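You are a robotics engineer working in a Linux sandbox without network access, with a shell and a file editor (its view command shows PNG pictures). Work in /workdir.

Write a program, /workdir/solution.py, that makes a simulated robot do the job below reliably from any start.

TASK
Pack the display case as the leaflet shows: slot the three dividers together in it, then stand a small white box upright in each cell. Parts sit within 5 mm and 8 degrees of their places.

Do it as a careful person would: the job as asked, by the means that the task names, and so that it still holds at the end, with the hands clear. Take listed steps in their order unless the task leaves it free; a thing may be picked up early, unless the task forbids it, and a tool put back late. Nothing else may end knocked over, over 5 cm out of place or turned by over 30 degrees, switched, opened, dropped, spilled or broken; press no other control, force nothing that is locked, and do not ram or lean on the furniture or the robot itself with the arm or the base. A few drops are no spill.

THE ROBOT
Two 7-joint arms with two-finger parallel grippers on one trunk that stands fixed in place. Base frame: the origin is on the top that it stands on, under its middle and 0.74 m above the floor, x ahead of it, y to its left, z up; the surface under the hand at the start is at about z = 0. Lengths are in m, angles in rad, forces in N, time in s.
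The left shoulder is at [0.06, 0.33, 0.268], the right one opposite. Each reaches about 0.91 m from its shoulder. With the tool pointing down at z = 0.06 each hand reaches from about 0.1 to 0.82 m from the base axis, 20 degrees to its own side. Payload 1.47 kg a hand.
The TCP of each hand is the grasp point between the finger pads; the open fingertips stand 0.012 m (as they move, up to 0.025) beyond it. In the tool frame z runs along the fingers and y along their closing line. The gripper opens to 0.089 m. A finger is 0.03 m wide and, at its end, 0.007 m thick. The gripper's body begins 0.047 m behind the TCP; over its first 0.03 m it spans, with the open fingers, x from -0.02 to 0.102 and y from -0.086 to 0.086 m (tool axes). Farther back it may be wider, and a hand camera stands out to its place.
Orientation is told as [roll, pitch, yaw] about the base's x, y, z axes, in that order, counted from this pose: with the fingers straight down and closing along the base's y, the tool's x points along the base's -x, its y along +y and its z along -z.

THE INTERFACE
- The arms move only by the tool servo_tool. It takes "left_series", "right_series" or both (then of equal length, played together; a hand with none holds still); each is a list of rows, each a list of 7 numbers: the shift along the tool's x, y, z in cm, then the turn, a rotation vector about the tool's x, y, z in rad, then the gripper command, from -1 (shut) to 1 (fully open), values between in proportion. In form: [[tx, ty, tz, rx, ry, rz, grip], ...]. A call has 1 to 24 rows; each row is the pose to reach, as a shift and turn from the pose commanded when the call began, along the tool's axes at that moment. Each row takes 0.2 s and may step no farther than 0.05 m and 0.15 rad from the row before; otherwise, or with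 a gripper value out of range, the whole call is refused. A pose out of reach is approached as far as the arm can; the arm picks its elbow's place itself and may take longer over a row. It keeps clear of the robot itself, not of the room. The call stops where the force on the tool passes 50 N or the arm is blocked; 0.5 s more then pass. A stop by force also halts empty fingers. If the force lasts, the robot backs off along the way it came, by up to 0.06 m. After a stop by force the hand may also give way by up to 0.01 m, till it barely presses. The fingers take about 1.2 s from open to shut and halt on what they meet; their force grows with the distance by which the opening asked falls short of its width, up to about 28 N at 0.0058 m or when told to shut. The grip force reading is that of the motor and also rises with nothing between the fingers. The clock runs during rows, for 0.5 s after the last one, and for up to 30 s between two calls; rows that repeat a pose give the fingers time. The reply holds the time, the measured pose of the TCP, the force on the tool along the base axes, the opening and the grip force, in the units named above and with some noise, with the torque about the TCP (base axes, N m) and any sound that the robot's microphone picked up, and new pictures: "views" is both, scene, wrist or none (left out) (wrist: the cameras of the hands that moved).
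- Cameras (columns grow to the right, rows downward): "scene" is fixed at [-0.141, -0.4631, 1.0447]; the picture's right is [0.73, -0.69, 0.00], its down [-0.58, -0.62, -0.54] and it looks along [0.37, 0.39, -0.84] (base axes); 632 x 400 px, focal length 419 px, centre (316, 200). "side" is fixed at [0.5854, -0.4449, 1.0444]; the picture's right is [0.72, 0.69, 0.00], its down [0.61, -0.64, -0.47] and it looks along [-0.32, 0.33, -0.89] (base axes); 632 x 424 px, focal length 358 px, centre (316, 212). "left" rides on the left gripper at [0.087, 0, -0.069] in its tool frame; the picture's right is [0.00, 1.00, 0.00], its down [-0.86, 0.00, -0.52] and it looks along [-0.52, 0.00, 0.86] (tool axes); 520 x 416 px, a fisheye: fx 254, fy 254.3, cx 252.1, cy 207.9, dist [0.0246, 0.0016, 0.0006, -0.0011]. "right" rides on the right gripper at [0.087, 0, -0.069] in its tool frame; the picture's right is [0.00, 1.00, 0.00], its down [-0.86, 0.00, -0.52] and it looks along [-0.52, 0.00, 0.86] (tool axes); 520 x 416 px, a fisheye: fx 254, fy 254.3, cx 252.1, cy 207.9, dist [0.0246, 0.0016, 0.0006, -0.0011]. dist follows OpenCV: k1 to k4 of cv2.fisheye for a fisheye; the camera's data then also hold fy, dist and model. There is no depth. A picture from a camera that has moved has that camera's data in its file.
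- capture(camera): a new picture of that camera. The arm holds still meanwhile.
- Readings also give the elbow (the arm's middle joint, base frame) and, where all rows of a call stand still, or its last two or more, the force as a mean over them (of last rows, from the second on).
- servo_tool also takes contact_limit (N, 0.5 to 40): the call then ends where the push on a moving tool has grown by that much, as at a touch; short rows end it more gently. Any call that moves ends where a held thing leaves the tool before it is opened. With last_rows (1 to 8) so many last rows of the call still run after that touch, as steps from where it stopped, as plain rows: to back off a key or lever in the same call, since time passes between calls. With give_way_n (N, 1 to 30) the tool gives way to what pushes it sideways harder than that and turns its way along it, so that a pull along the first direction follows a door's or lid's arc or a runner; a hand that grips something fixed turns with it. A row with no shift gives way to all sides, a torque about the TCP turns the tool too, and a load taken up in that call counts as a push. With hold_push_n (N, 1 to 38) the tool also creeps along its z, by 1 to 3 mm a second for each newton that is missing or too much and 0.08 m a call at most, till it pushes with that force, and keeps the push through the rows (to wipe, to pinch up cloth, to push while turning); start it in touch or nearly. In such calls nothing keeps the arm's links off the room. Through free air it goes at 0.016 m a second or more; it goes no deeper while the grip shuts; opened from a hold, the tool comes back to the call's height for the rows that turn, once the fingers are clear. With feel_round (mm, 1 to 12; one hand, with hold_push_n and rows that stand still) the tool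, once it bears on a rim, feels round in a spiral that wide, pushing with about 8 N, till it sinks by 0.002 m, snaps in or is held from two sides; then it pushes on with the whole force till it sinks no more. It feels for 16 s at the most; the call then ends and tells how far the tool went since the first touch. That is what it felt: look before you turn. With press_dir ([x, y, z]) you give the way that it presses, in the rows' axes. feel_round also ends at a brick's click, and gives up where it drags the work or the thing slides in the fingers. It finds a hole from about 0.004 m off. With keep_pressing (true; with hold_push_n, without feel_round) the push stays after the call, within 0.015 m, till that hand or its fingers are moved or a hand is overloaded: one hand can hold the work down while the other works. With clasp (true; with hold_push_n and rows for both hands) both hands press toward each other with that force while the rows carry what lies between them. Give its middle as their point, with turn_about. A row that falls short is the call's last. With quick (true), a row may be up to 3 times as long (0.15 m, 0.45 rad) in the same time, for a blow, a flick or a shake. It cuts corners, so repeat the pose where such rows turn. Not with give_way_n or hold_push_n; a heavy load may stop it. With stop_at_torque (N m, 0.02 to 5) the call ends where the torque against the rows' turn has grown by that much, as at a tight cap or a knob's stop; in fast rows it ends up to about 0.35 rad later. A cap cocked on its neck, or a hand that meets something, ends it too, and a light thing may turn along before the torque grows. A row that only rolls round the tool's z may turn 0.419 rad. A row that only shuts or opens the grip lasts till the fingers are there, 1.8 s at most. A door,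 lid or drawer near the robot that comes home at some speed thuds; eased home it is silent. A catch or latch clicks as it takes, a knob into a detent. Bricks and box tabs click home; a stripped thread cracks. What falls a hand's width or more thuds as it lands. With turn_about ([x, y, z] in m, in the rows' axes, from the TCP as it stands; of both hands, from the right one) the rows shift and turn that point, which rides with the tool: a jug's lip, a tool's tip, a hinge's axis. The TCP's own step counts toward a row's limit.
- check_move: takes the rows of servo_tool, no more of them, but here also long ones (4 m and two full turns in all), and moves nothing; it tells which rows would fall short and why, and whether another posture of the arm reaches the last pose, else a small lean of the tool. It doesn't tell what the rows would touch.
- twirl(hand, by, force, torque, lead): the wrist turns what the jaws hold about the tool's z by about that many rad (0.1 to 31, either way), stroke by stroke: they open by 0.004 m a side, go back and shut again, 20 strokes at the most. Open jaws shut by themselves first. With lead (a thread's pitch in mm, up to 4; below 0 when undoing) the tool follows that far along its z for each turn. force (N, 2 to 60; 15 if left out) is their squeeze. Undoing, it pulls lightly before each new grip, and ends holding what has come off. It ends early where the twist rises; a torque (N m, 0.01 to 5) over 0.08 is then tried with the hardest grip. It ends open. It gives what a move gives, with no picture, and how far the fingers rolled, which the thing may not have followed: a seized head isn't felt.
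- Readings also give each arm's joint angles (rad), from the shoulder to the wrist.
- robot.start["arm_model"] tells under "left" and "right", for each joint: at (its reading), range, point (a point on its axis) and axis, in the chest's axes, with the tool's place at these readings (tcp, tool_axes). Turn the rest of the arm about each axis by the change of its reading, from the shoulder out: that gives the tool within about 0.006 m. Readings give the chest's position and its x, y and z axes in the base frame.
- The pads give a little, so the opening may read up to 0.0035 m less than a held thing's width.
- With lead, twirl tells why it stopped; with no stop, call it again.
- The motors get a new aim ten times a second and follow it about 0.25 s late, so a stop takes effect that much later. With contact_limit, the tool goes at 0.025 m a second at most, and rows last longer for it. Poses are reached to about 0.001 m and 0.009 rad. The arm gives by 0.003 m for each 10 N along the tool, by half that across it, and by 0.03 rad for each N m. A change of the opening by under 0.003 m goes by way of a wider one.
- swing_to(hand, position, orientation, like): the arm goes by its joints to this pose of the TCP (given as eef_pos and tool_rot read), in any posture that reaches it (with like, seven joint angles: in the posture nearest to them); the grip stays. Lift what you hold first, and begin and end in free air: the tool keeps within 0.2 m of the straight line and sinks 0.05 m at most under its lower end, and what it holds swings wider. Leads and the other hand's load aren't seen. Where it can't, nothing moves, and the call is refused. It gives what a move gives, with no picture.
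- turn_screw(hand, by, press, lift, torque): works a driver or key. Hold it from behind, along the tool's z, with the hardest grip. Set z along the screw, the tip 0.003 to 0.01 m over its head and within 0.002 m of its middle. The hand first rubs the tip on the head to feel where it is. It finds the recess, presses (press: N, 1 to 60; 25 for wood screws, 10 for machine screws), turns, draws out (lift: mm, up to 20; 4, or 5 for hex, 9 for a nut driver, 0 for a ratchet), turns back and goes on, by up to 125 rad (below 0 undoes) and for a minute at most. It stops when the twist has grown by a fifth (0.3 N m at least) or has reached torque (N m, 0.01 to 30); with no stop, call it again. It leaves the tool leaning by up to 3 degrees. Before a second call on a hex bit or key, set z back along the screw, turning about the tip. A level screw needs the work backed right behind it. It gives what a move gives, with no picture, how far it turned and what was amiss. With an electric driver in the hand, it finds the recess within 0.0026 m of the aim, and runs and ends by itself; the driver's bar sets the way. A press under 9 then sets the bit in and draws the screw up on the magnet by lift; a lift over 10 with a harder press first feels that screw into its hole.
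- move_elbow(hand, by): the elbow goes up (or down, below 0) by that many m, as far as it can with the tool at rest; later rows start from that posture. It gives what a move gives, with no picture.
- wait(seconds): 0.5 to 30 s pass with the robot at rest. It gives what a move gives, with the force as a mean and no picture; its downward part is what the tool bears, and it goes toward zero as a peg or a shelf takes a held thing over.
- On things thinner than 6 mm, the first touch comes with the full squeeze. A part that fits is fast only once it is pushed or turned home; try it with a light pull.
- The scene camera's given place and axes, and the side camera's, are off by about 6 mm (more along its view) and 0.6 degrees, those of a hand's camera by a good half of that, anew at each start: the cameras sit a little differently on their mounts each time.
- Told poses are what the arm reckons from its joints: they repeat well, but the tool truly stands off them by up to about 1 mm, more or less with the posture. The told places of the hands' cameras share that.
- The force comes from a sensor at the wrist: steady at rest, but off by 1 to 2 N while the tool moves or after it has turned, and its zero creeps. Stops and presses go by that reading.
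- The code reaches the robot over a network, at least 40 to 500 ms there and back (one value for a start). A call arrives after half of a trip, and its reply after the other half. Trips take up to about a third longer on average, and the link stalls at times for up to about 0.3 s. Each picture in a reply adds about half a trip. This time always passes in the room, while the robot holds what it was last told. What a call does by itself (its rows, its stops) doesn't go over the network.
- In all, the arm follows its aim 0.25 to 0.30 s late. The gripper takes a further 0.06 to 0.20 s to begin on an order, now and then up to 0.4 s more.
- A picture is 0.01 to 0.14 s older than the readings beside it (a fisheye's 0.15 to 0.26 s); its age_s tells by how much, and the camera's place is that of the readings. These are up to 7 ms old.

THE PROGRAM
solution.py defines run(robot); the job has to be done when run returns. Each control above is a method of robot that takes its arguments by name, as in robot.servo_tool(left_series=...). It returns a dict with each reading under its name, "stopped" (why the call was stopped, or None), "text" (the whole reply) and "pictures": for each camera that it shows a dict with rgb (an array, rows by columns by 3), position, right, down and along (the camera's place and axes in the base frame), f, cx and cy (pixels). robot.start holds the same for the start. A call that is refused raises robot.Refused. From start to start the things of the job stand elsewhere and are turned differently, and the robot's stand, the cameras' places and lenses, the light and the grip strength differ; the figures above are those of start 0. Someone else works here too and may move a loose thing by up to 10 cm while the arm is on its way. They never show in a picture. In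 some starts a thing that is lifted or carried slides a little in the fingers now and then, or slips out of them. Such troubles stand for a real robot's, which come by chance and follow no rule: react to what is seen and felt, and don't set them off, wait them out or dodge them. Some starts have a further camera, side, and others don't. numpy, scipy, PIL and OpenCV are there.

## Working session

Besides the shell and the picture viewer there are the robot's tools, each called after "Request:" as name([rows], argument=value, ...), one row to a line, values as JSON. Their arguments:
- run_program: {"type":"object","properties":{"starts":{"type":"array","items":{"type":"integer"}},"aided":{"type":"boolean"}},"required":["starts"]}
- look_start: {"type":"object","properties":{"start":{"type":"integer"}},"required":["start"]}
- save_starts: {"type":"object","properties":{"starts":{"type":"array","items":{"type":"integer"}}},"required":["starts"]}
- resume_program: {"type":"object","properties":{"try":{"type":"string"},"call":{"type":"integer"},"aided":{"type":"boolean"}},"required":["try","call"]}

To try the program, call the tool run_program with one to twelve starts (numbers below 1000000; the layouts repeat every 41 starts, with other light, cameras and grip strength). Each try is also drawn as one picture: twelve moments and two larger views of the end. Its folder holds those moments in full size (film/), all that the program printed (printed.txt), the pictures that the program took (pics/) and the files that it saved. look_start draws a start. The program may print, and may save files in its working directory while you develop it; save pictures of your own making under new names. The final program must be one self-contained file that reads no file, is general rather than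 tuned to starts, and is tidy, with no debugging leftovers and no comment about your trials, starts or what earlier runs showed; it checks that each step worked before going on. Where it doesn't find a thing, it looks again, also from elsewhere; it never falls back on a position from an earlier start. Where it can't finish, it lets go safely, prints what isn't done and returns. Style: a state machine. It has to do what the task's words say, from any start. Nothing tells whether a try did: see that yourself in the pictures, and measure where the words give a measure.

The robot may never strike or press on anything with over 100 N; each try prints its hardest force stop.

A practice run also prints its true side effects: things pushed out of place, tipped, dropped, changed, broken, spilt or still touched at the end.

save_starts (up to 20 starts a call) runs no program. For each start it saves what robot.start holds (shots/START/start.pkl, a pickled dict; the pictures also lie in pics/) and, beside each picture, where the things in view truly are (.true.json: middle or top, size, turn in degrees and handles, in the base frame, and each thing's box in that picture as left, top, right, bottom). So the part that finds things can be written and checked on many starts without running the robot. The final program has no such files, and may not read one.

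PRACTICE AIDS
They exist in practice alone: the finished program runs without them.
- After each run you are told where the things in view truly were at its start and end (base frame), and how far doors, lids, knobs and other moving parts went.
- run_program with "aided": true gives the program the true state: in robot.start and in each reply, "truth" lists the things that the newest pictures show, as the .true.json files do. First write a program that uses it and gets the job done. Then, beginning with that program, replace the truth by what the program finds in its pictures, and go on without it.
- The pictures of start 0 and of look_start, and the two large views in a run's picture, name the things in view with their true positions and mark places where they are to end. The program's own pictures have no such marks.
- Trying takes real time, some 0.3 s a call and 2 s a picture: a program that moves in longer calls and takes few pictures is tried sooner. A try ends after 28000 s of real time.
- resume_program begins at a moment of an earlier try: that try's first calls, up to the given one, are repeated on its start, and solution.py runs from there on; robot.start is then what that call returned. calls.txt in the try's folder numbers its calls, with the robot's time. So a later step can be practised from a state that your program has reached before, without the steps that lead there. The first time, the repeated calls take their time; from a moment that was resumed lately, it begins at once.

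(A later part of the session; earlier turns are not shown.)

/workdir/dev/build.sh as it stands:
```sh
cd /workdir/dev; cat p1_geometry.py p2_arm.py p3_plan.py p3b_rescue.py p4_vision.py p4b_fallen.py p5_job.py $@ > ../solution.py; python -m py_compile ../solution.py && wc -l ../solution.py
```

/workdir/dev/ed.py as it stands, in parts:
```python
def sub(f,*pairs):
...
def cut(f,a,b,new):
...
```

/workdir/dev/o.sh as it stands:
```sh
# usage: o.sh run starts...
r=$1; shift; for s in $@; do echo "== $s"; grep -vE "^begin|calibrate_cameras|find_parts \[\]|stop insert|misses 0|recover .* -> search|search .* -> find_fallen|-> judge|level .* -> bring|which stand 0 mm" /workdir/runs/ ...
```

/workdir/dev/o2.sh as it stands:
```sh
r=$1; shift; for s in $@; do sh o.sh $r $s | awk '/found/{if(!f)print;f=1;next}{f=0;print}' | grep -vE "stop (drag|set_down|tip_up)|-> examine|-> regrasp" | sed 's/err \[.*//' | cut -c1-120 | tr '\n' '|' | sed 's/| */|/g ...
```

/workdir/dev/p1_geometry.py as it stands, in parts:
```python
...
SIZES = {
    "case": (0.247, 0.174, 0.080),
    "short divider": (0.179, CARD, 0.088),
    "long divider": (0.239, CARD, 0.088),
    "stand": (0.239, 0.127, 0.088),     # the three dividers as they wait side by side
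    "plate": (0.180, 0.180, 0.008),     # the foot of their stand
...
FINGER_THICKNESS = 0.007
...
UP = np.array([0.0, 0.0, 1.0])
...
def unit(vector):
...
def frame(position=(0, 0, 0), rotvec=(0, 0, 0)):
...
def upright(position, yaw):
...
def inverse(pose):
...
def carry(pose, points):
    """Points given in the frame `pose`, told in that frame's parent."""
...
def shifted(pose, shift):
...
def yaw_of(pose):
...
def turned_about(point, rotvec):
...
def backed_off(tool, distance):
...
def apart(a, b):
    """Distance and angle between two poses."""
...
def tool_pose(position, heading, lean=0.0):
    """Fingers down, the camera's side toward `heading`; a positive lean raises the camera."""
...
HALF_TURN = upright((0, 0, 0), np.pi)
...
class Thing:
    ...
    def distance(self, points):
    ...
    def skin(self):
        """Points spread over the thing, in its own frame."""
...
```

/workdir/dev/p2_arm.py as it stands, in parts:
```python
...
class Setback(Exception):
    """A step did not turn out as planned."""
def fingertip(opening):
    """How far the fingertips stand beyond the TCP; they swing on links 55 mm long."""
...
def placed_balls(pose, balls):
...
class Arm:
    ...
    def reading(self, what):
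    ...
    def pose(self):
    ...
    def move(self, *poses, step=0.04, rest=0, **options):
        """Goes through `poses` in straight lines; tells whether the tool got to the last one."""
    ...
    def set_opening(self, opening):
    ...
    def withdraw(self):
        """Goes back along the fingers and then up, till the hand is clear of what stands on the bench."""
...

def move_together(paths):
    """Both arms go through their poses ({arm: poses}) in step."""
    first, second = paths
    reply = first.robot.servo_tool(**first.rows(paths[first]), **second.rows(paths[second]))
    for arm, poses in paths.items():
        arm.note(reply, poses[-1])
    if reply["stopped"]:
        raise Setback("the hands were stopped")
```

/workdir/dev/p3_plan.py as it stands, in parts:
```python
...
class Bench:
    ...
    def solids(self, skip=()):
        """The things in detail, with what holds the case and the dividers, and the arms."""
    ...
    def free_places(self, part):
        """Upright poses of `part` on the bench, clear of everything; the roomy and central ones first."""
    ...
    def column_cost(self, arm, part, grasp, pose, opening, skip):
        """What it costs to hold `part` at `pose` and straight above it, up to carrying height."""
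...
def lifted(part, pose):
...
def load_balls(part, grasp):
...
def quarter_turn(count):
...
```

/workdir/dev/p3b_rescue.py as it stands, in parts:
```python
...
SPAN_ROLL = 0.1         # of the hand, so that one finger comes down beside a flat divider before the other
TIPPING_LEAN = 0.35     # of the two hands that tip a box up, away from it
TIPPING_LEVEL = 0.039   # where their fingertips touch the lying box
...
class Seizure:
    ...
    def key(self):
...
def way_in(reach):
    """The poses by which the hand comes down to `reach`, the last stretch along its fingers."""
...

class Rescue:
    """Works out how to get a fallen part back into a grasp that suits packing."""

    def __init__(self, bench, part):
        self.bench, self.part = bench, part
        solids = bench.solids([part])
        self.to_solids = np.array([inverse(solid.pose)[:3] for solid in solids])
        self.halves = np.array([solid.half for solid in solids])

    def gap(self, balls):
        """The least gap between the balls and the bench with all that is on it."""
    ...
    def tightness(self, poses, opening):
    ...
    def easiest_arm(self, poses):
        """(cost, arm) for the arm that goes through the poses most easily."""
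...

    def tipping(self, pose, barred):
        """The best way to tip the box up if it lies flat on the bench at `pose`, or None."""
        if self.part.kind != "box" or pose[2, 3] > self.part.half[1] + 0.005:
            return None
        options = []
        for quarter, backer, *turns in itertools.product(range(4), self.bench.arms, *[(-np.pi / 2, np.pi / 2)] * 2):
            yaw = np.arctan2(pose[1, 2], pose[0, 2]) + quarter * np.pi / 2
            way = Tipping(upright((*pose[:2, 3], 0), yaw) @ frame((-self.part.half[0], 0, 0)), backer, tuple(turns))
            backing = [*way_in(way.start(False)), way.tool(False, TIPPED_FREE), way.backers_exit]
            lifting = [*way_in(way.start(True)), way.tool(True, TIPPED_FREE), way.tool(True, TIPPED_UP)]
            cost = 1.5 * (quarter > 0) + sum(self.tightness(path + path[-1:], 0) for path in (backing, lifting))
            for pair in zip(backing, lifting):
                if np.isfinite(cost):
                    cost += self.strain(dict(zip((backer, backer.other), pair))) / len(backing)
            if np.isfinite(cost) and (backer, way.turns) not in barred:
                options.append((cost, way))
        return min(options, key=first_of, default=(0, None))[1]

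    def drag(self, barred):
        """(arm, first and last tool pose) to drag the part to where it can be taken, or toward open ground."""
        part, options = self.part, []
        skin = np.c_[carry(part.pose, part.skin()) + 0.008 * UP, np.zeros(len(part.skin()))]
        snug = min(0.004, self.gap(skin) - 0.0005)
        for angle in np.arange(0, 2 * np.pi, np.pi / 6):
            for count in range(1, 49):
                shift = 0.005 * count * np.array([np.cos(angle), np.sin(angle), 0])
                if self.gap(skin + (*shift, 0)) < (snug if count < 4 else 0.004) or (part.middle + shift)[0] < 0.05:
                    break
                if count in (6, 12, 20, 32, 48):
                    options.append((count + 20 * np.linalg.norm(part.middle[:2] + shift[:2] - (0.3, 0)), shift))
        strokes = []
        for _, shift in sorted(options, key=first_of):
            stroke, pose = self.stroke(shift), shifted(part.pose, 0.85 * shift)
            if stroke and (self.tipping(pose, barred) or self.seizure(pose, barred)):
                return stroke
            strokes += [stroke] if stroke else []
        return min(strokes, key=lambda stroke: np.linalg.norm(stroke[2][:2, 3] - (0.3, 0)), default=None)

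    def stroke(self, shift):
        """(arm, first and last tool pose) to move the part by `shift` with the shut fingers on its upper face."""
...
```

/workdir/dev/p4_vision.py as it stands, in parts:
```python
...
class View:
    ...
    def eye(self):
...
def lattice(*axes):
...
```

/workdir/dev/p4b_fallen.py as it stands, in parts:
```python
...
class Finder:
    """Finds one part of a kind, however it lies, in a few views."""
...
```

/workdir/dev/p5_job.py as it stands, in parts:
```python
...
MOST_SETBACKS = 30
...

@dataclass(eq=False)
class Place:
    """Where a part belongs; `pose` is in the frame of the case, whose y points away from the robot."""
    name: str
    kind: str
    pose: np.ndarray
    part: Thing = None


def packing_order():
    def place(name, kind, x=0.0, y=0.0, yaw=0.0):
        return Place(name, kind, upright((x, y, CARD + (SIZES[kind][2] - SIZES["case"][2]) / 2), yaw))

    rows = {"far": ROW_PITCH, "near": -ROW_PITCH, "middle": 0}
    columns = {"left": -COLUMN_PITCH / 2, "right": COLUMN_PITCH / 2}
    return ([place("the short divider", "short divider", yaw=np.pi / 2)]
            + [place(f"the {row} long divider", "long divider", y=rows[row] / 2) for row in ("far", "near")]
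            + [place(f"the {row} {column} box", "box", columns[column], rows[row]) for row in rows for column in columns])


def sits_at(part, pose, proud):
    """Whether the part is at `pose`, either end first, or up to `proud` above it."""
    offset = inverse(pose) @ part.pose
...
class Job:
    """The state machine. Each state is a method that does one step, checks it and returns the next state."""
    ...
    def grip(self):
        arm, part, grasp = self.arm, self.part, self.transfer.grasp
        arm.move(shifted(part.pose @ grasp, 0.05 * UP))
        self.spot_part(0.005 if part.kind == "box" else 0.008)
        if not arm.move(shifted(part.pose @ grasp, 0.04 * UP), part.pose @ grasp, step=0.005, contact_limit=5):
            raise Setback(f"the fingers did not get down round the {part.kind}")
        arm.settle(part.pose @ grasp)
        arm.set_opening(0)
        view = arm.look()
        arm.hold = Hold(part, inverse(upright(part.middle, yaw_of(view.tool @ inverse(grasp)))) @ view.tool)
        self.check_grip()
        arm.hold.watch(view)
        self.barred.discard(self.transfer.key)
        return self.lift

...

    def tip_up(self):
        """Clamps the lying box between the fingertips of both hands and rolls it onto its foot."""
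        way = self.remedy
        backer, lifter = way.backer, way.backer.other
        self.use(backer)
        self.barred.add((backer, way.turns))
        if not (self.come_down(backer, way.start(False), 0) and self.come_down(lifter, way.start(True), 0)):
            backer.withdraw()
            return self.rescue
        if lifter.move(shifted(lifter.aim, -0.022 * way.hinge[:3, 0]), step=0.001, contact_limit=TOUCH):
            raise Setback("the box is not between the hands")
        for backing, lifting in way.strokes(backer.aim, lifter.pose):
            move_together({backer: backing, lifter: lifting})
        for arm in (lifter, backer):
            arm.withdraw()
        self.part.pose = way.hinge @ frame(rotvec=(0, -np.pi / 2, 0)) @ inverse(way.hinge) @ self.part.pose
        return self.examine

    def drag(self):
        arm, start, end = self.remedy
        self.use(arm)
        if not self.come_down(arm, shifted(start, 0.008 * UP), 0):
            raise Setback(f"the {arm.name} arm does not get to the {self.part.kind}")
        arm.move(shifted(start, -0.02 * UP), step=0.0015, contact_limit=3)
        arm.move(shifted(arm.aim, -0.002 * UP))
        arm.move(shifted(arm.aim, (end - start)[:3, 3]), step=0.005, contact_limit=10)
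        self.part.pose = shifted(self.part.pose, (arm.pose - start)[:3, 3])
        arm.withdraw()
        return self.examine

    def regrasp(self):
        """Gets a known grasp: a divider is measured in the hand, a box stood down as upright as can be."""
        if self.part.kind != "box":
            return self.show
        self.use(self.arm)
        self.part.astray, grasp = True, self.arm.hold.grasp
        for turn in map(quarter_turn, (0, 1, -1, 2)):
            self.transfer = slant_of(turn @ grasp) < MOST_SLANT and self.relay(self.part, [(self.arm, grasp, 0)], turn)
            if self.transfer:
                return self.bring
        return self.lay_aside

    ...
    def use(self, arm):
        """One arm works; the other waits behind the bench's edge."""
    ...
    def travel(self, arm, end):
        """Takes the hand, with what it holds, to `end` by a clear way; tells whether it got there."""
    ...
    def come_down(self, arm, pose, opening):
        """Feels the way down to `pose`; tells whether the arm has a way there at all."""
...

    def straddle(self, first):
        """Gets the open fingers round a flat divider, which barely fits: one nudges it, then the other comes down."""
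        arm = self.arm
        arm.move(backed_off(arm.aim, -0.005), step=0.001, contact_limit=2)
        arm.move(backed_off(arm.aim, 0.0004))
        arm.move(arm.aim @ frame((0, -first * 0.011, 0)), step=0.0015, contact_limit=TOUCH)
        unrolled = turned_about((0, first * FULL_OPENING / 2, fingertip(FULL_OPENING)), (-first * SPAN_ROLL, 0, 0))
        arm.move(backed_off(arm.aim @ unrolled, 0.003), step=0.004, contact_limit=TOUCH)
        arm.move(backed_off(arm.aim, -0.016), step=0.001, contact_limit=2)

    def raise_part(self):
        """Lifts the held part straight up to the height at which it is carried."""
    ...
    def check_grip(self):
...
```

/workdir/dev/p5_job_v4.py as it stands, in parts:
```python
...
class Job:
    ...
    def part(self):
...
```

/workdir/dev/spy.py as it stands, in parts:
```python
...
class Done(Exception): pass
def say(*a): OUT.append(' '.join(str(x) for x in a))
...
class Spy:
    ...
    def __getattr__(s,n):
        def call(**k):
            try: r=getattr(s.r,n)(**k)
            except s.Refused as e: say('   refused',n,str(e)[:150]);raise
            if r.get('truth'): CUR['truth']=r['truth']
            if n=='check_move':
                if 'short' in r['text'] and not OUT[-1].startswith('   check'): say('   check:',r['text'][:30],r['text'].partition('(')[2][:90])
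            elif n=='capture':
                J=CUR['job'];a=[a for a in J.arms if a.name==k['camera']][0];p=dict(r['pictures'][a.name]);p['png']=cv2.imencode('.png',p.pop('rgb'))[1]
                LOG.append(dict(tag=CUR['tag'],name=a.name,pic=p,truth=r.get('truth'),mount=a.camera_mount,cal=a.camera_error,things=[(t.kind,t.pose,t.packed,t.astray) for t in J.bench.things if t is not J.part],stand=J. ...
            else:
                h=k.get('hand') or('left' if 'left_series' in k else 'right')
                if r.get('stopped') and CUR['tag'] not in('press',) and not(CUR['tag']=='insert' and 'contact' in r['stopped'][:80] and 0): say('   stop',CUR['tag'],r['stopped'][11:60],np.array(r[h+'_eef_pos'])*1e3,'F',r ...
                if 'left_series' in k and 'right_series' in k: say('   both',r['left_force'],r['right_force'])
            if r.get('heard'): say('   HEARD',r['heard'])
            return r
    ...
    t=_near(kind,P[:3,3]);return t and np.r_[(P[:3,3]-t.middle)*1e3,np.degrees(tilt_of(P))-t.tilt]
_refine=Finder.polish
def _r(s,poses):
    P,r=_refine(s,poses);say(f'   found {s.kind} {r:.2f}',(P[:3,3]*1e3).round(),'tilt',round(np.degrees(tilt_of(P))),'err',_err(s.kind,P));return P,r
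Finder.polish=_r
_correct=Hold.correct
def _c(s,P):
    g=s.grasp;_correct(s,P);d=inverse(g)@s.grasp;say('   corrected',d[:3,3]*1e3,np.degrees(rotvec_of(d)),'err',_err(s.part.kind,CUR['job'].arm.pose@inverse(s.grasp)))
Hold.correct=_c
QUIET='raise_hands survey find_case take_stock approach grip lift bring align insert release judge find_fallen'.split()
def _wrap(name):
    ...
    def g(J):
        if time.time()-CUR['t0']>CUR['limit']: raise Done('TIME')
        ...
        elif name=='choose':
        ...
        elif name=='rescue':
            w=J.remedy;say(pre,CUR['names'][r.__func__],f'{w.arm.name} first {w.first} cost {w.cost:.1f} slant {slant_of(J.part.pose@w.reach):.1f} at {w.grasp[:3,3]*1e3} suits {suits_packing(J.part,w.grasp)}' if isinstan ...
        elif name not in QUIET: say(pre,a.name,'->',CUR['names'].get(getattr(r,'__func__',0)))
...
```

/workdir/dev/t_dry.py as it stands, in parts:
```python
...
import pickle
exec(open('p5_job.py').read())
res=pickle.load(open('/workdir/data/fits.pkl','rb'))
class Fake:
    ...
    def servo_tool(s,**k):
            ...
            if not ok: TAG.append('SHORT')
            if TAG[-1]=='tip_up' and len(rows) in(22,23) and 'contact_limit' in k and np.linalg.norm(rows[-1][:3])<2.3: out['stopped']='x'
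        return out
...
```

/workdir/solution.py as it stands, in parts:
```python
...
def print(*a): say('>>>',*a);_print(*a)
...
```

```bash
cd /workdir/dev; cat > e4.py <<'EOF'
from ed import *
cut('p2_arm.py','\n\ndef move_together',None,'')
cut('p3b_rescue.py','TIPPING_LEAN =','MOST_SLANT','''TIPPING_INSET = 0.008   # from the edge of a lying box to where the fingertips press on it
TIPPED_UP = 1.35        # from this angle on, the box settles on its foot by its own weight
''')
cut('p3b_rescue.py','@dataclass\nclass Tipping:','class Rescue:','''@dataclass
class Tipping:
    """The shut fingers press on an upper edge of a lying box and draw it down, as one tips a book off a shelf."""
    hinge: np.ndarray   # on the edge below, which stays on the bench; x is level, toward the end that rises
    risen: float        # the angle at which the box lies
    turn: float         # of the hand, from the hinge's x
    key: tuple
    arm: Arm = None

    def poses(self, count):
        """The hand leans away from the rising box and edges it forward, which keeps the fingertips pressed on."""
        for angle in np.linspace(self.risen, TIPPED_UP, count):
            touch = carry(frame(rotvec=(0, -angle, 0)), (TIPPING_INSET, 0, SIZES["box"][1]))
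            touch[0] += 0.02 * max(0, angle - max(0.3, self.risen))
            hand = tool_pose((-FINGER_THICKNESS, 0, fingertip(0)), self.turn)
            yield self.hinge @ frame(touch, (0, 0.05 - angle / 2, 0)) @ hand

    def outcome(self, pose):
        return self.hinge @ frame(rotvec=(0, self.risen - np.pi / 2, 0)) @ inverse(self.hinge) @ pose


''')
cut('p3b_rescue.py','    def tipping(self, pose, barred):','    def drag(self','''    def tipping(self, pose, barred):
        """The best way to tip the box up if it lies on one of its large faces at `pose`, or None."""
        if self.part.kind != "box" or abs(pose[2, 1]) < 0.7:
            return None
        options, side = [], np.sign(pose[2, 1])
        for quarter, turn in itertools.product(range(4), (-np.pi / 2, np.pi / 2)):
            turned = pose @ quarter_turn(quarter)
            hinge = frame(carry(turned, self.part.half * (0, -side, -1)))
            along = side * turned[:3, 0]
            ahead = unit(np.cross(along, UP))
            hinge[:3, :3] = np.transpose([ahead, along, np.cross(ahead, along)])
            way = Tipping(hinge, np.arcsin(turned[2, 2]), turn, (quarter, turn))
            if hinge[2, 3] < 0.012 and abs(along[2]) < 0.15 and way.key not in barred:
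                poses = list(way.poses(4))
                path = [*way_in(poses[0]), *poses[1:], *way_in(poses[-1])[::-1]]
                cost = 1.2 * min(quarter, 4 - quarter) + 10 * abs(along[2]) + self.tightness(path, 0)
                if np.isfinite(cost) and self.gap(self.skin_at(way.outcome(pose))) > 0:
                    strain, way.arm = self.easiest_arm([path[0], poses[0], poses[-1], path[-1]])
                    options += [(cost + strain, way)] if np.isfinite(strain) else []
        return min(options, key=first_of, default=(0, None))[1]

    def skin_at(self, pose):
        """Balls of no size on the part, a little above `pose`."""
        return placed_balls(shifted(pose, 0.008 * UP), load_balls(self.part, np.eye(4)))

''')
sub('p3b_rescue.py',("np.c_[carry(part.pose, part.skin()) + 0.008 * UP, np.zeros(len(part.skin()))]","self.skin_at(part.pose)"))
cut('p5_job.py','    def tip_up(self):','    def regrasp(self','''    def tip_up(self):
        way = self.remedy
        self.barred.add(way.key)
        self.stroke(way.arm, list(way.poses(22)))
        self.part.pose = way.outcome(self.part.pose)
        return self.examine

    def drag(self):
        arm, start, end = self.remedy
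        self.stroke(arm, [start, end])
        self.part.pose = shifted(self.part.pose, (end - start)[:3, 3])
        return self.examine

''')
sub('p5_job.py',('''    def straddle(self, first):''','''    def stroke(self, arm, poses):
        """Sets the shut fingers on the part at the first of the poses, and takes them through the rest, pressing lightly."""
        self.use(arm)
        if not self.come_down(arm, shifted(poses[0], 0.008 * UP), 0):
            raise Setback(f"the {arm.name} arm does not get to the {self.part.kind}")
        if arm.move(shifted(poses[0], -0.015 * UP), step=0.001, contact_limit=2):
            raise Setback(f"the {self.part.kind} is not under the fingers")
        pressed = arm.pose[2, 3] - poses[0][2, 3] - 0.002
        arm.move(shifted(poses[0], pressed * UP))
        arm.move(*(shifted(pose, pressed * UP) for pose in poses[1:]), step=0.008, contact_limit=15)
        arm.withdraw()

    def straddle(self, first):'''),
("""        self.check_grip()
        self.arm.move(shifted(self.arm.aim, 0.1 * UP), step=0.005, contact_limit=15)
""","""        for rise in (0.025, 0.075):
            self.arm.move(shifted(self.arm.aim, rise * UP), step=0.005, contact_limit=15)
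            self.check_grip()
"""))
sub('spy.py',("if isinstance(w,Seizure) else '')","if isinstance(w,Seizure) else (w.arm.name,w.key[0],round(w.turn),round(float(w.risen),2)) if isinstance(w,Tipping) else '')"),
("                if 'left_series' in k and 'right_series' in k: say('   both',r['left_force'],r['right_force'])\n",""),
("""_refine=Finder.polish
def _r(s,poses):
    P,r=_refine(s,poses);say(""","""_refine=Finder.polish
_rn=Job.remeasure_neighbours
def rn(J,v):
    CUR['mute']=1;old={t:t.pose for t in J.bench.things+[J.bench.stand] if t};r=_rn(J,v);CUR['mute']=0
    if r: say('   PUSHED',[(t.kind,(P[:3,3]*1e3).round(),(t.middle*1e3).round() if t in J.bench.things+[J.bench.stand] else 'gone') for t,P in old.items() if t.pose is not P or t not in J.bench.things+[J.bench.stand]])
    return r
Job.remeasure_neighbours=rn
def _r(s,poses):
    P,r=_refine(s,poses);CUR.get('mute') or say("""))
EOF
python e4.py; cat > exp6.py <<'EOF'

# boxes laid flat on purpose, to practise tipping and dragging
_order=packing_order
def packing_order(): return _order()[3:]
class Always(set):
    def __contains__(s,x): return CUR['tag']=='rescue'
def lift(J):
    if not hasattr(J,'rng'):
        J.rng=np.random.default_rng(int(J.robot.start['pictures']['scene']['rgb'].sum()));J.put_off=Always();J.flats=0
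    if J.flats==4: raise Done('ok')
    CUR['tag']='lift';J.flats+=1;a=J.arm;p=J.part;P=p.pose;g=a.hold.grasp
    J.raise_part();S=J.bench.solids([p])+[J.bench.case]
    def room(Q,s):
        pts=carry(Q,lattice((-.06,0,.06),s*np.array([.04,.09,.15]),[-.03]));return min(t.distance(pts).min() for t in S) if pts[:,0].max()<.66 else 0
    C=[P]+sorted([Q@T for Q in J.rng.permutation(J.bench.free_places(p))[:60] for T in(np.eye(4),HALF_TURN)],key=lambda Q:apart(Q,P)[0])
    for Q,s in itertools.product(C,(1,-1)):
        low=shifted(Q,.004*UP)@turned_about((0,s*.025,-.0575),(-s*.55,0,0))
        if room(Q,s)>.005 and np.isfinite(J.bench.column_cost(a,p,g,low,.089,[p])) and J.travel(a,lifted(p,Q)@g): break
    else: raise Done('no room')
    a.move(shifted(Q,.01*UP)@g,low@g,step=.02);a.set_opening(.089);a.move(backed_off(a.aim,.05));a.withdraw();a.hold=None
    p.pose=Q@turned_about((0,s*.025,-.0575),(-s*np.pi/2,0,0));p.astray=True;say('FLAT',p.middle*1e3);return J.examine
Job.lift=lift;CUR['names'][lift]='lift'
CUR['limit']=1000;MOST_SETBACKS=8
EOF
sh build.sh spy.py exp6.py; sed -i "s/if TAG\[-1\]=='tip_up' and len(rows) in(22,23) and 'contact_limit' in k and np.linalg.norm(rows\[-1\]\[:3\])<2.3: out\['stopped'\]='x'/if TAG[-1] in('tip_up','drag') and k.get('contact_limit')==2: out.update(s.put(a,*s.follow(a,rows[:8])[:2],0));out['stopped']='x'/" t_dry.py
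export OMP_NUM_THREADS=1; (timeout 560 python t_dry.py 0 > /tmp/d0.txt 2>&1 &  timeout 560 python t_dry.py 1 > /tmp/d1.txt 2>&1; wait); cat /tmp/d0.txt /tmp/d1.txt | grep -E "tip_up|drag|rror|No hand|line" | sed 's/ bri bring set_down//g;s/examine//g;s/rescue //g' | cut -c1-200
```

```text
2521 ../solution.py
82 43 box .... tip_up .... seize regrasp (0.54 -0.24 c0.2 t0.0) .... 12s
82 77 box .... tip_up .... seize regrasp (0.38 -0.20 c0.0 t0.0) .... 6s
83 73 box .... tip_up .... seize regrasp (0.30 -0.04 c0.0 t0.0) .... 5s
85 238 box .... tip_up .... seize regrasp (0.46 0.08 c0.2 t0.0) .... 7s
89 41 box .... drag .... tip_up .... seize regrasp (0.42 0.08 c0.0 t0.0) .... 7s
82 60 box .... tip_up .... seize regrasp (0.38 -0.20 c0.2 t0.0) .... 6s
86 280 box .... tip_up .... 2s
86 300 box .... tip_up .... 2s
91 56 box .... drag .... x tip_up [the left arm does not get to the box] 15s
92 45 box .... drag .... tip_up .... seize regrasp (0.46 0.08 c0.2 t0.0) .... 5s
94 64 box .... tip_up .... seize regrasp (0.26 -0.08 c0.0 t0.0) .... 6s
98 68 box .... tip_up .... seize regrasp (0.54 -0.32 c0.6 t0.0) .... 6s
```

Request:
run_program(starts=[115,116,117,121,122,123], aided=true)

```text
start 115: the program ran to its end; ended at 568 s after 262 calls; force stops 0; side effects: none; picture: runs/019_start115/film.png
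truly, at the start (base frame, m): short divider middle [0.157, 0.484, 0.052], turned -66.0 degrees; long divider middle [0.214, 0.508, 0.052], turned -66.0 degrees; long divider middle [0.271, 0.533, 0.052], turned -66.0 degrees; small white box middle [0.184, -0.147, 0.058], turned 79.0 degrees; small white box middle [0.21, -0.305, 0.058], turned -167.0 degrees; small white box middle [0.223, -0.039, 0.058], turned 1.0 degrees; small white box middle [0.361, -0.241, 0.058], turned -93.0 degrees; small white box middle [0.368, -0.106, 0.058], turned 97.0 degrees; small white box middle [0.557, -0.23, 0.058], turned 37.0 degrees; leaflet middle [0.53, 0.122, 0.133], turned -88.0 degrees; display case middle [0.285, 0.15, 0.04], turned -90.0 degrees; divider stand middle [0.214, 0.508, 0.015], turned -66.0 degrees
truly, at the end (base frame, m): short divider middle [0.157, 0.484, 0.052], turned -66.0 degrees; long divider middle [0.214, 0.508, 0.052], turned -66.0 degrees; long divider middle [0.271, 0.533, 0.052], turned -66.0 degrees; small white box middle [0.033, -0.159, 0.025], turned 75.0 degrees; small white box middle [0.21, -0.305, 0.058], turned -167.0 degrees; small white box middle [0.223, -0.039, 0.058], turned 1.0 degrees; small white box middle [0.361, -0.241, 0.058], turned -93.0 degrees; small white box middle [0.368, -0.106, 0.058], turned 97.0 degrees; small white box middle [0.557, -0.23, 0.058], turned 37.0 degrees
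Setback: the box is not under the fingers
Setback: the right arm does not get to the box
No hand can get at the fallen box.
Not in place: the far left box, the far right box, the near left box, the near right box, the middle left box, the middle right box.

start 116: the program ran to its end; ended at 252 s after 124 calls; force stops 0; side effects: none; picture: runs/019_start116/film.png
truly, at the start (base frame, m): short divider middle [0.173, 0.5, 0.052], turned -82.0 degrees; long divider middle [0.235, 0.509, 0.052], turned -82.0 degrees; long divider middle [0.296, 0.517, 0.052], turned -82.0 degrees; small white box middle [0.13, 0.093, 0.058], turned 102.0 degrees; small white box middle [0.25, -0.072, 0.058], turned -80.0 degrees; small white box middle [0.342, 0.036, 0.058], turned -81.0 degrees; small white box middle [0.453, -0.217, 0.058], turned 171.0 degrees; small white box middle [0.093, -0.095, 0.058], turned 75.0 degrees; small white box middle [0.554, -0.078, 0.058], turned -155.0 degrees; leaflet middle [0.535, 0.391, 0.133], turned -89.0 degrees; display case middle [0.285, 0.25, 0.04], turned -90.0 degrees; divider stand middle [0.235, 0.509, 0.015], turned -82.0 degrees; marker pen middle [0.62, -0.32, 0.009], turned -25.0 degrees
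truly, at the end (base frame, m): short divider middle [0.173, 0.5, 0.052], turned -82.0 degrees; long divider middle [0.235, 0.509, 0.052], turned -82.0 degrees; long divider middle [0.296, 0.517, 0.052], turned -82.0 degrees; small white box middle [0.554, 0.078, 0.025], turned 90.0 degrees; small white box middle [0.25, -0.072, 0.058], turned -80.0 degrees; small white box middle [0.342, 0.036, 0.058], turned -81.0 degrees; small white box middle [0.453, -0.217, 0.058], turned 171.0 degrees; small white box middle [0.093, -0.095, 0.058], turned 75.0 degrees; small white box middle [0.554, -0.078, 0.058], turned -155.0 degrees
No hand can get at the fallen box.
Not in place: the far left box, the far right box, the near left box, the near right box, the middle left box, the middle right box.

start 117: the program ran to its end; ended at 812 s after 386 calls; force stops 0; side effects: none; picture: runs/019_start117/film.png
truly, at the start (base frame, m): short divider middle [0.207, 0.086, 0.052], turned -85.0 degrees; long divider middle [0.269, 0.091, 0.052], turned -85.0 degrees; long divider middle [0.331, 0.097, 0.052], turned -85.0 degrees; small white box middle [0.534, -0.583, 0.058], turned 106.0 degrees; small white box middle [0.122, -0.495, 0.058], turned 4.0 degrees; small white box middle [0.327, -0.502, 0.058], turned 158.0 degrees; small white box middle [0.304, -0.679, 0.058], turned -142.0 degrees; small white box middle [0.47, -0.372, 0.058], turned 85.0 degrees; small white box middle [0.132, -0.716, 0.058], turned -140.0 degrees; leaflet middle [0.635, -0.194, 0.133], turned -91.0 degrees; display case middle [0.285, -0.25, 0.04], turned -90.0 degrees; divider stand middle [0.269, 0.091, 0.015], turned -85.0 degrees
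truly, at the end (base frame, m): short divider middle [0.207, 0.086, 0.052], turned -85.0 degrees; long divider middle [0.269, 0.091, 0.052], turned -85.0 degrees; long divider middle [0.329, 0.096, 0.052], turned -85.0 degrees; small white box middle [0.534, -0.583, 0.058], turned 106.0 degrees; small white box middle [0.122, -0.495, 0.058], turned 4.0 degrees; small white box middle [0.327, -0.502, 0.058], turned 158.0 degrees; small white box middle [0.304, -0.679, 0.058], turned -142.0 degrees; small white box middle [0.411, -0.023, 0.03], turned -90.0 degrees; small white box middle [0.132, -0.716, 0.058], turned -140.0 degrees; divider stand middle [0.269, 0.091, 0.015], turned -85.0 degrees; display case middle [0.285, -0.25, 0.04], turned -90.0 degrees; leaflet middle [0.635, -0.194, 0.133], turned -91.0 degrees

start 121: the program ran to its end; ended at 916 s after 446 calls; force stops 0; side effects: none; picture: runs/019_start121/film.png
truly, at the start (base frame, m): short divider middle [0.182, 0.478, 0.052], turned -73.0 degrees; long divider middle [0.241, 0.496, 0.052], turned -73.0 degrees; long divider middle [0.301, 0.514, 0.052], turned -73.0 degrees; small white box middle [0.22, -0.059, 0.058], turned -144.0 degrees; small white box middle [0.485, -0.148, 0.058], turned -136.0 degrees; small white box middle [0.163, -0.204, 0.058], turned -118.0 degrees; small white box middle [0.336, -0.169, 0.058], turned -105.0 degrees; small white box middle [0.434, -0.001, 0.058], turned 106.0 degrees; small white box middle [0.43, -0.336, 0.058], turned -37.0 degrees; leaflet middle [0.602, 0.218, 0.133], turned -87.0 degrees; display case middle [0.285, 0.15, 0.04], turned -90.0 degrees; divider stand middle [0.241, 0.496, 0.015], turned -73.0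 degrees
truly, at the end (base frame, m): short divider middle [0.182, 0.478, 0.052], turned -73.0 degrees; long divider middle [0.241, 0.496, 0.052], turned -73.0 degrees; long divider middle [0.301, 0.514, 0.052], turned -73.0 degrees; small white box middle [0.22, -0.059, 0.058], turned -144.0 degrees; small white box middle [0.485, -0.148, 0.058], turned -136.0 degrees; small white box middle [0.163, -0.204, 0.058], turned -118.0 degrees; small white box middle [0.336, -0.169, 0.058], turned -105.0 degrees; small white box middle [0.383, 0.513, 0.03], turned -170.0 degrees; small white box middle [0.43, -0.336, 0.058], turned -37.0 degrees; divider stand middle [0.241, 0.496, 0.015], turned -73.0 degrees; masking tape middle [0.62, 0.72, 0.013], turned -90.0 degrees

start 122: the program ran to its end; ended at 880 s after 374 calls; force stops 0; side effects: none; picture: runs/019_start122/film.png
truly, at the start (base frame, m): short divider middle [0.134, 0.571, 0.052], turned -60.0 degrees; long divider middle [0.187, 0.603, 0.052], turned -60.0 degrees; long divider middle [0.241, 0.634, 0.052], turned -60.0 degrees; small white box middle [0.176, 0.048, 0.058], turned 119.0 degrees; small white box middle [0.262, -0.143, 0.058], turned 143.0 degrees; small white box middle [0.291, 0.031, 0.058], turned -85.0 degrees; small white box middle [0.476, 0.041, 0.058], turned -69.0 degrees; small white box middle [0.444, 0.202, 0.058], turned 117.0 degrees; small white box middle [0.392, -0.162, 0.058], turned 119.0 degrees; divider stand middle [0.187, 0.603, 0.015], turned -60.0 degrees; display case middle [0.285, 0.25, 0.04], turned -90.0 degrees; leaflet middle [0.62, 0.356, 0.133], turned -87.0 degrees
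truly, at the end (base frame, m): short divider middle [0.134, 0.571, 0.052], turned -60.0 degrees; long divider middle [0.187, 0.603, 0.052], turned -60.0 degrees; long divider middle [0.241, 0.634, 0.052], turned -60.0 degrees; small white box middle [0.421, 0.501, 0.025], turned -158.0 degrees; small white box middle [0.262, -0.143, 0.058], turned 143.0 degrees; small white box middle [0.291, 0.031, 0.058], turned -85.0 degrees; small white box middle [0.476, 0.041, 0.058], turned -69.0 degrees; small white box middle [0.444, 0.202, 0.058], turned 117.0 degrees; small white box middle [0.392, -0.162, 0.058], turned 119.0 degrees; divider stand middle [0.187, 0.603, 0.015], turned -60.0 degrees
Setback: the box is not under the fingers

start 123: the program ran to its end; ended at 995 s after 401 calls; force stops 0; side effects: none; picture: runs/019_start123/film.png
truly, at the start (base frame, m): short divider middle [0.191, 0.439, 0.052], turned -96.0 degrees; long divider middle [0.252, 0.433, 0.052], turned -96.0 degrees; long divider middle [0.314, 0.427, 0.052], turned -96.0 degrees; small white box middle [0.408, 0.034, 0.058], turned 77.0 degrees; small white box middle [0.057, -0.206, 0.058], turned 139.0 degrees; small white box middle [0.195, -0.149, 0.058], turned -129.0 degrees; small white box middle [0.331, -0.174, 0.058], turned -156.0 degrees; small white box middle [0.4, 0.186, 0.058], turned -96.0 degrees; small white box middle [0.564, -0.308, 0.058], turned -113.0 degrees; marker pen middle [0.57, -0.47, 0.009], turned -25.0 degrees; divider stand middle [0.252, 0.433, 0.015], turned -96.0 degrees; masking tape middle [0.57, 0.67, 0.013], turned -90.0 degrees
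truly, at the end (base frame, m): short divider middle [0.191, 0.439, 0.052], turned -96.0 degrees; long divider middle [0.252, 0.433, 0.052], turned -96.0 degrees; long divider middle [0.314, 0.427, 0.052], turned -96.0 degrees; small white box middle [0.408, 0.034, 0.058], turned 77.0 degrees; small white box middle [0.057, -0.206, 0.058], turned 139.0 degrees; small white box middle [0.195, -0.149, 0.058], turned -129.0 degrees; small white box middle [0.331, -0.174, 0.058], turned -156.0 degrees; small white box middle [0.4, 0.186, 0.058], turned -96.0 degrees; small white box middle [0.359, -0.31, 0.025], turned -116.0 degrees; marker pen middle [0.57, -0.47, 0.009], turned -25.0 degrees
Setback: the box is not under the fingers
```

```bash
cd /workdir/dev; sh o2.sh 019 115 116 117 121 122 123; grep -h "stop tip_up" ../runs/019*/out.txt | cut -c55-130
```

```text
== 115|110 #17 choose the far left box left cost 0.0 lean 0.0 off 0 [ 183. -148.5] |FLAT [ 101.7 -131.5 25. ]|found box 1.03 [ 92. -128. 26.] tilt 92 |219 #24 rescue tip_up ('left', 0, 2, -0.03)|>>> Setback: the box is not under the fingers|found box 1.01 [ 33. -161. 24.] tilt 93 |350 #31 rescue examine |refused swing_to it found no way there; nothing moved|408 #35 rescue tip_up ('right', 2, -2, -0.02)|>>> Setback: the right arm does not get to the box|stop recover row 15 (right hand): the force on the tool change [ 151.6 -225.4 82.9] F [-0.8, 0.1, -0.1]|found box 1.04 [ 35. -162. 36.] tilt 98 |501 #42 rescue examine |found box 1.01 [ 33. -158. 25.] tilt 89 |>>> No hand can get at the fallen box.|549 #46 rescue finish |refused swing_to it found no way there; nothing moved|>>> Not in place: the far left box, the far right box, the near left box, the near right box, the middle left box, the m|568 #46 finish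 right -> None|real s 639 cpu 148|
== 116|114 #16 choose the far left box left cost 0.0 lean 0.0 off 0 [130.3 92.8] |FLAT [542.5 80. 25. ]|found box 0.95 [553. 77. 31.] tilt 98 |>>> No hand can get at the fallen box.|234 #23 rescue finish |>>> Not in place: the far left box, the far right box, the near left box, the near right box, the middle left box, the m|252 #23 finish left -> None|real s 305 cpu 79|
== 117|100 #15 choose the far left box right cost 0.0 lean 0.0 off 0 [ 470.6 -373.4] |FLAT [377.5 -0. 25. ]|found box 1.04 [406. -2. 40.] tilt 75 |196 #22 rescue drag |found box 1.15 [411. -10. 29.] tilt 86 |272 #26 rescue tip_up ('left', 1, 2, 0.0)|found box 0.98 [410. -9. 29.] tilt 85 |found box 1.06 [411. -9. 29.] tilt 86 |389 #34 rescue tip_up ('right', 3, -2, -0.0)|found box 1.04 [411. -7. 30.] tilt 86 |found box 1.16 [412. -8. 29.] tilt 86 |505 #42 rescue tip_up ('right', 1, -2, 0.0)|found box 1.06 [412. -6. 30.] tilt 86 |found box 1.11 [413. -7. 29.] tilt 86 |611 #50 rescue tip_up ('left', 3, 2, -0.0)|found box 0.97 [409. -23. 30.] tilt 85 |found box 1.06 [409. -22. 29.] tilt 86 |728 #58 rescue drag |found box 1.09 [411. -23. 29.] tilt 85 |DONE TIME|real s 1001 cpu 297|
== 121|112 #17 choose the far left box left cost 0.0 lean 0.0 off 0 [433.6 -1.2] |FLAT [460. 562.5 25. ]|found box 1.20 [461. 573. 25.] tilt 90 |214 #24 rescue tip_up ('left', 2, 2, 0.0)|found box 1.08 [452. 546. 25.] tilt 92 |found box 1.16 [452. 547. 25.] tilt 92 |302 #32 rescue tip_up ('left', 2, -2, 0.03)|HEARD thud|found box 1.08 [447. 528. 25.] tilt 92 |found box 1.16 [448. 529. 25.] tilt 91 |402 #40 rescue drag |found box 1.07 [433. 509. 25.] tilt 91 |473 #44 rescue drag |found box 1.05 [419. 485. 26.] tilt 91 |544 #48 rescue tip_up ('left', 0, -2, -0.01)|found box 0.99 [423. 496. 26.] tilt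 89 |found box 1.09 [422. 497. 25.] tilt 89 |650 #56 rescue drag |found box 1.13 [408. 520. 25.] tilt 91 |724 #60 rescue tip_up ('left', 1, -2, 0.02)|found box 0.97 [393. 514. 29.] tilt 91 |found box 1.02 [394. 515. 29.] tilt 91 |835 #68 rescue tip_up ('left', 3, -2, 0.06)|found box 0.94 [383. 513. 30.] tilt 92 |DONE TIME|real s 1002 cpu 270|
== 122|133 #16 choose the far left box left cost 0.0 lean 0.0 off 0 [175.9 46.9] |FLAT [380. 562.5 25. ]|found box 1.17 [379. 574. 25.] tilt 91 |242 #23 rescue tip_up ('left', 0, -2, -0.02)|found box 1.11 [378. 559. 26.] tilt 90 |312 #27 rescue tip_up ('left', 2, 2, -0.0)|found box 1.17 [379. 542. 25.] tilt 91 |found box 1.17 [378. 543. 25.] tilt 91 |431 #35 rescue tip_up ('left', 2, -2, 0.01)|HEARD thud|found box 1.18 [379. 526. 25.] tilt 91 |found box 1.18 [378. 527. 26.] tilt 90 |560 #43 rescue drag |found box 1.20 [486. 711. 25.] tilt 91 |653 #47 rescue tip_up ('left', 3, 2, -0.01)|found box 1.18 [474. 715. 26.] tilt 90 |729 #51 rescue drag |found box 1.10 [397. 585. 25.] tilt 89 |810 #55 rescue drag |>>> Setback: the box is not under the fingers|found box 1.11 [421. 502. 24.] tilt 87 |DONE TIME|real s 1008 cpu 308|
== 123|146 #17 choose the far left box right cost 0.0 lean 0.0 off 0 [ 564.3 -307.8] |FLAT [ 487.5 -275.6 25. ]|found box 1.05 [ 476. -272. 24.] tilt 89 |251 #24 rescue tip_up ('right', 1, -2, -0.01)|found box 1.00 [ 481. -266. 26.] tilt 90 |found box 1.09 [ 481. -265. 24.] tilt 90 |371 #32 rescue tip_up ('right', 3, -2, -0.01)|found box 1.03 [ 473. -281. 25.] tilt 93 |452 #36 rescue drag |found box 1.12 [ 451. -292. 24.] tilt 89 |536 #40 rescue drag |found box 1.12 [ 436. -268. 25.] tilt 89 |620 #44 rescue tip_up ('right', 1, 2, 0.01)|>>> Setback: the box is not under the fingers|found box 1.13 [ 426. -334. 25.] tilt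 92 |732 #51 rescue tip_up ('right', 3, 2, -0.03)|found box 1.11 [ 419. -345. 24.] tilt 88 |found box 1.03 [ 421. -344. 24.] tilt 91 |850 #59 rescue drag |found box 1.14 [ 371. -317. 24.] tilt 90 |944 #63 rescue tip_up ('right', 0, -2, 0.01)|DONE TIME|real s 1017 cpu 251|
l changed  [412.6  45.7  78.7] F [0.1, -0.3, 0.0]
ool change [417.4 -63.4  78.2] F [0.5, 0.2, 0.7]
ool change [417.8 -62.9  78.2] F [0.2, -0.1, 0.7]
ol changed [413.1  48.7  78.6] F [0.5, 0.2, 0.2]
ol changed [461.3 627.9  74.2] F [0.2, 0.2, 1.3]
ol changed [456.2 603.   73.8] F [0.1, 0.5, 0.1]
ol changed [423.4 430.2  74.6] F [0.2, 0.2, 0.8]
l changed  [463.3 523.5  74.2] F [-0.2, -0.3, 1.0]
ol changed [450.9 523.   74.2] F [0.2, 0.0, 0.8]
ol changed [378.8 520.   74.7] F [0.1, 0.1, 0.8]
ol changed [379.7 487.6  72.1] F [-1.2, 0.5, 3.7]
ol changed [378.3 613.2  74.7] F [-0.3, -0.1, 0.9]
ol changed [376.  599.   74.6] F [0.2, -0.1, 0.2]
ol changed [432.3 705.9  74.6] F [-0.2, 0.0, 0.6]
ol changed [401.7 703.   69.5] F [0.2, 0.1, 0.4]
ool change [ 457.  -322.7   74. ] F [-0.3, 0.1, 0.5]
ool change [ 457.8 -314.6   73.9] F [-0.3, -0.1, 0.5]
ool change [ 446.6 -344.3   70.2] F [-0.8, 0.7, 2.9]
ool change [ 446.9 -282.3   74. ] F [0.0, -0.1, 0.3]
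ool change [ 421.6 -339.9   74.2] F [-0.2, 0.0, 0.7]
```

```bash
cd /workdir/dev; ls ../runs/019_start122 ../runs/019_start122/film | head -30 | tr '\n' ' '; grep -nE " (8[0-6][0-9]|2[6-9][0-9])\.[0-9]" ../runs/019_start122/calls.txt | cut -c1-150 | head -50; python sv.py 019 q 122:55 122:57 123:44 123:47
```

```text
../runs/019_start122: calls.txt film film.png log.pkl out.txt pics printed.txt solution.py  ../runs/019_start122/film: 00_0s.png 01_24s.png 02_65s.png 03_89s.png 04_117s.png 05_172s.png 06_242s.png 07_303s.png 08_402s.png 09_508s.png 10_760s.png 11_880s.png 123:123 260.9 s swing_to
124:124 261.3 s check_move
125:125 262.3 s servo_tool
126:126 268.0 s servo_tool
127:127 271.5 s servo_tool
128:128 272.8 s servo_tool
129:129 274.0 s servo_tool
130:130 275.3 s servo_tool
131:131 278.3 s servo_tool
132:132 279.4 s servo_tool
133:133 282.6 s servo_tool
134:134 284.2 s servo_tool
135:135 286.3 s servo_tool
136:136 286.6 s check_move
137:137 289.3 s servo_tool
138:138 290.9 s wait
139:139 291.1 s capture
140:140 291.7 s check_move
141:141 297.4 s servo_tool
142:142 299.0 s wait
143:143 299.3 s capture
144:144 299.8 s check_move
340:340 800.3 s check_move
341:341 803.5 s servo_tool
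342:342 805.2 s wait
343:343 805.5 s capture
344:344 806.0 s check_move
345:345 808.9 s servo_tool
346:346 810.5 s wait
347:347 810.8 s capture
348:348 830.6 s check_move
349:349 832.7 s servo_tool
350:350 833.0 s check_move
351:351 834.0 s servo_tool
352:352 839.7 s servo_tool
353:353 843.4 s servo_tool
354:354 844.6 s servo_tool
355:355 845.9 s servo_tool
356:356 847.1 s servo_tool
357:357 852.7 s servo_tool
358:358 854.3 s wait
359:359 855.8 s servo_tool
360:360 857.6 s servo_tool
361:361 857.9 s check_move
362:362 860.2 s servo_tool
363:363 861.8 s wait
364:364 862.3 s capture
365:365 863.1 s check_move
366:366 868.8 s servo_tool
```

View /workdir/v/q.png

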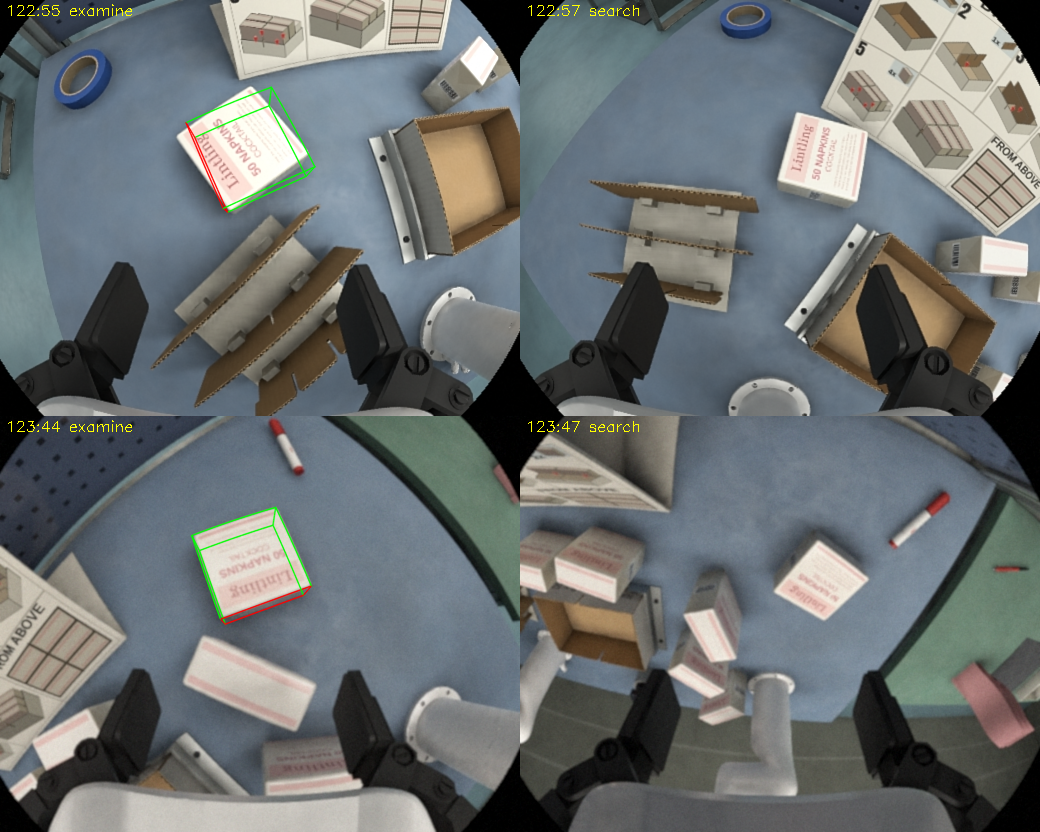

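```bash
cd /workdir/dev; cat > exp7.py <<'EOF'

np.set_printoptions(precision=1,suppress=True)
class A(Arm):
    def __init__(s,robot,name): s.robot=robot;s.name=name;s.readings=dict(robot.wait(seconds=.5));s.aim=s.pose;s.asked_opening=0;s.hold=None
def run(robot):
    a=A(robot,'left');turn=-np.pi/2
    def tool(angle,inset,lean,drift=0):
        touch=carry(frame(rotvec=(0,-angle,0)),(inset,0,.05));touch[0]+=drift
        return frame(touch,(0,-lean,0))@tool_pose((-FINGER_THICKNESS,0,fingertip(0)),turn)
    H=a.pose@inverse(tool(-.02,.008,-.06));H=upright((*H[:2,3],0),yaw_of(H))
    P=[H@tool(t,INSET,LEAN(t),DRIFT(t)) for t in np.linspace(0,1.4,15)]
    a.move(shifted(P[0],.008*UP),step=.01,rest=2);f0=a.reading('force')
    a.move(shifted(P[0],-.015*UP),step=.001,contact_limit=2);dz=a.pose[2,3]-P[0][2,3];print('dz',dz*1e3);ims=[]
    for k,p in enumerate(P):
        p=shifted(p,(dz-PRESS)*UP);ok=a.move(p,step=.008,rest=2);print(k,((a.reading('force')-f0)@H[:3,:3])[::2],((a.pose-p)[:3,3]@H[:3,:3])[::2]*1e3,a.readings.get('heard') or '',end=';')
        if np.linalg.norm(a.reading('force')-f0)>25: break
        if k in(2,5,8,11):
            c=robot.capture(camera='left')['pictures']['left'];ims.append(c['rgb'][100:380,100:400,::-1])
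    a.withdraw();cv2.imwrite('tip.png',np.hstack(ims))
INSET=.014;PRESS=.002;LEAN=lambda t:t/2-.05;DRIFT=lambda t:.02*max(0,t-.3)
EOF
cat p1_geometry.py p2_arm.py exp7.py > ../solution.py
```

```text
(no output)
```

Request:
resume_program(try="019_start122", call=127)

```text
start 122: the program ran to its end; ended at 308 s after 24 calls; force stops 0; side effects: none; picture: runs/020_start122/film.png
truly, at the start (base frame, m): short divider middle [0.134, 0.571, 0.052], turned -60.0 degrees; long divider middle [0.187, 0.603, 0.052], turned -60.0 degrees; long divider middle [0.241, 0.634, 0.052], turned -60.0 degrees; small white box middle [0.176, 0.048, 0.058], turned 119.0 degrees; small white box middle [0.262, -0.143, 0.058], turned 143.0 degrees; small white box middle [0.291, 0.031, 0.058], turned -85.0 degrees; small white box middle [0.476, 0.041, 0.058], turned -69.0 degrees; small white box middle [0.444, 0.202, 0.058], turned 117.0 degrees; small white box middle [0.392, -0.162, 0.058], turned 119.0 degrees; divider stand middle [0.187, 0.603, 0.015], turned -60.0 degrees; display case middle [0.285, 0.25, 0.04], turned -90.0 degrees; leaflet middle [0.62, 0.356, 0.133], turned -87.0 degrees
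truly, at the end (base frame, m): short divider middle [0.134, 0.571, 0.052], turned -60.0 degrees; long divider middle [0.187, 0.603, 0.052], turned -60.0 degrees; long divider middle [0.241, 0.634, 0.052], turned -60.0 degrees; small white box middle [0.403, 0.6, 0.025], turned 165.0 degrees; small white box middle [0.262, -0.143, 0.058], turned 143.0 degrees; small white box middle [0.291, 0.031, 0.058], turned -85.0 degrees; small white box middle [0.476, 0.041, 0.058], turned -69.0 degrees; small white box middle [0.444, 0.202, 0.058], turned 117.0 degrees; small white box middle [0.392, -0.162, 0.058], turned 119.0 degrees; leaflet middle [0.62, 0.356, 0.133], turned -87.0 degrees; display case middle [0.285, 0.25, 0.04], turned -90.0 degrees; divider stand middle [0.187, 0.603, 0.015], turned -60.0 degrees
dz -0.17817706689333968
0 [-0.3  3.9] [0.2 1.7] ;1 [1.2 2.4] [0.5 1. ] ;2 [1.4 5.5] [-0.1  0.5] ;3 [1.9 5. ] [0.3 1. ] ;4 [1.2 6.7] [0.7 1.6] ;5 [1.4 9.9] [-0.2  2.5] ;6 [-0.2 14.6] [-0.2  3.4] ;7 [-1.8 20.2] [0.1 5. ] ;8 [0.1 0.5] [-0.7 -8.7] ;9 [0.1 0.6] [0.5 0.1] ;10 [-0.1  0.6] [0.7 0.2] ;11 [-0.4  0.5] [-0.6  0.4] ;12 [-0.4  0.6] [0.1 0.2] ;13 [-0.3  0.4] [-0.3 -0.1] ;14 [0.3 0.7] [0.6 0.2] ;
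```

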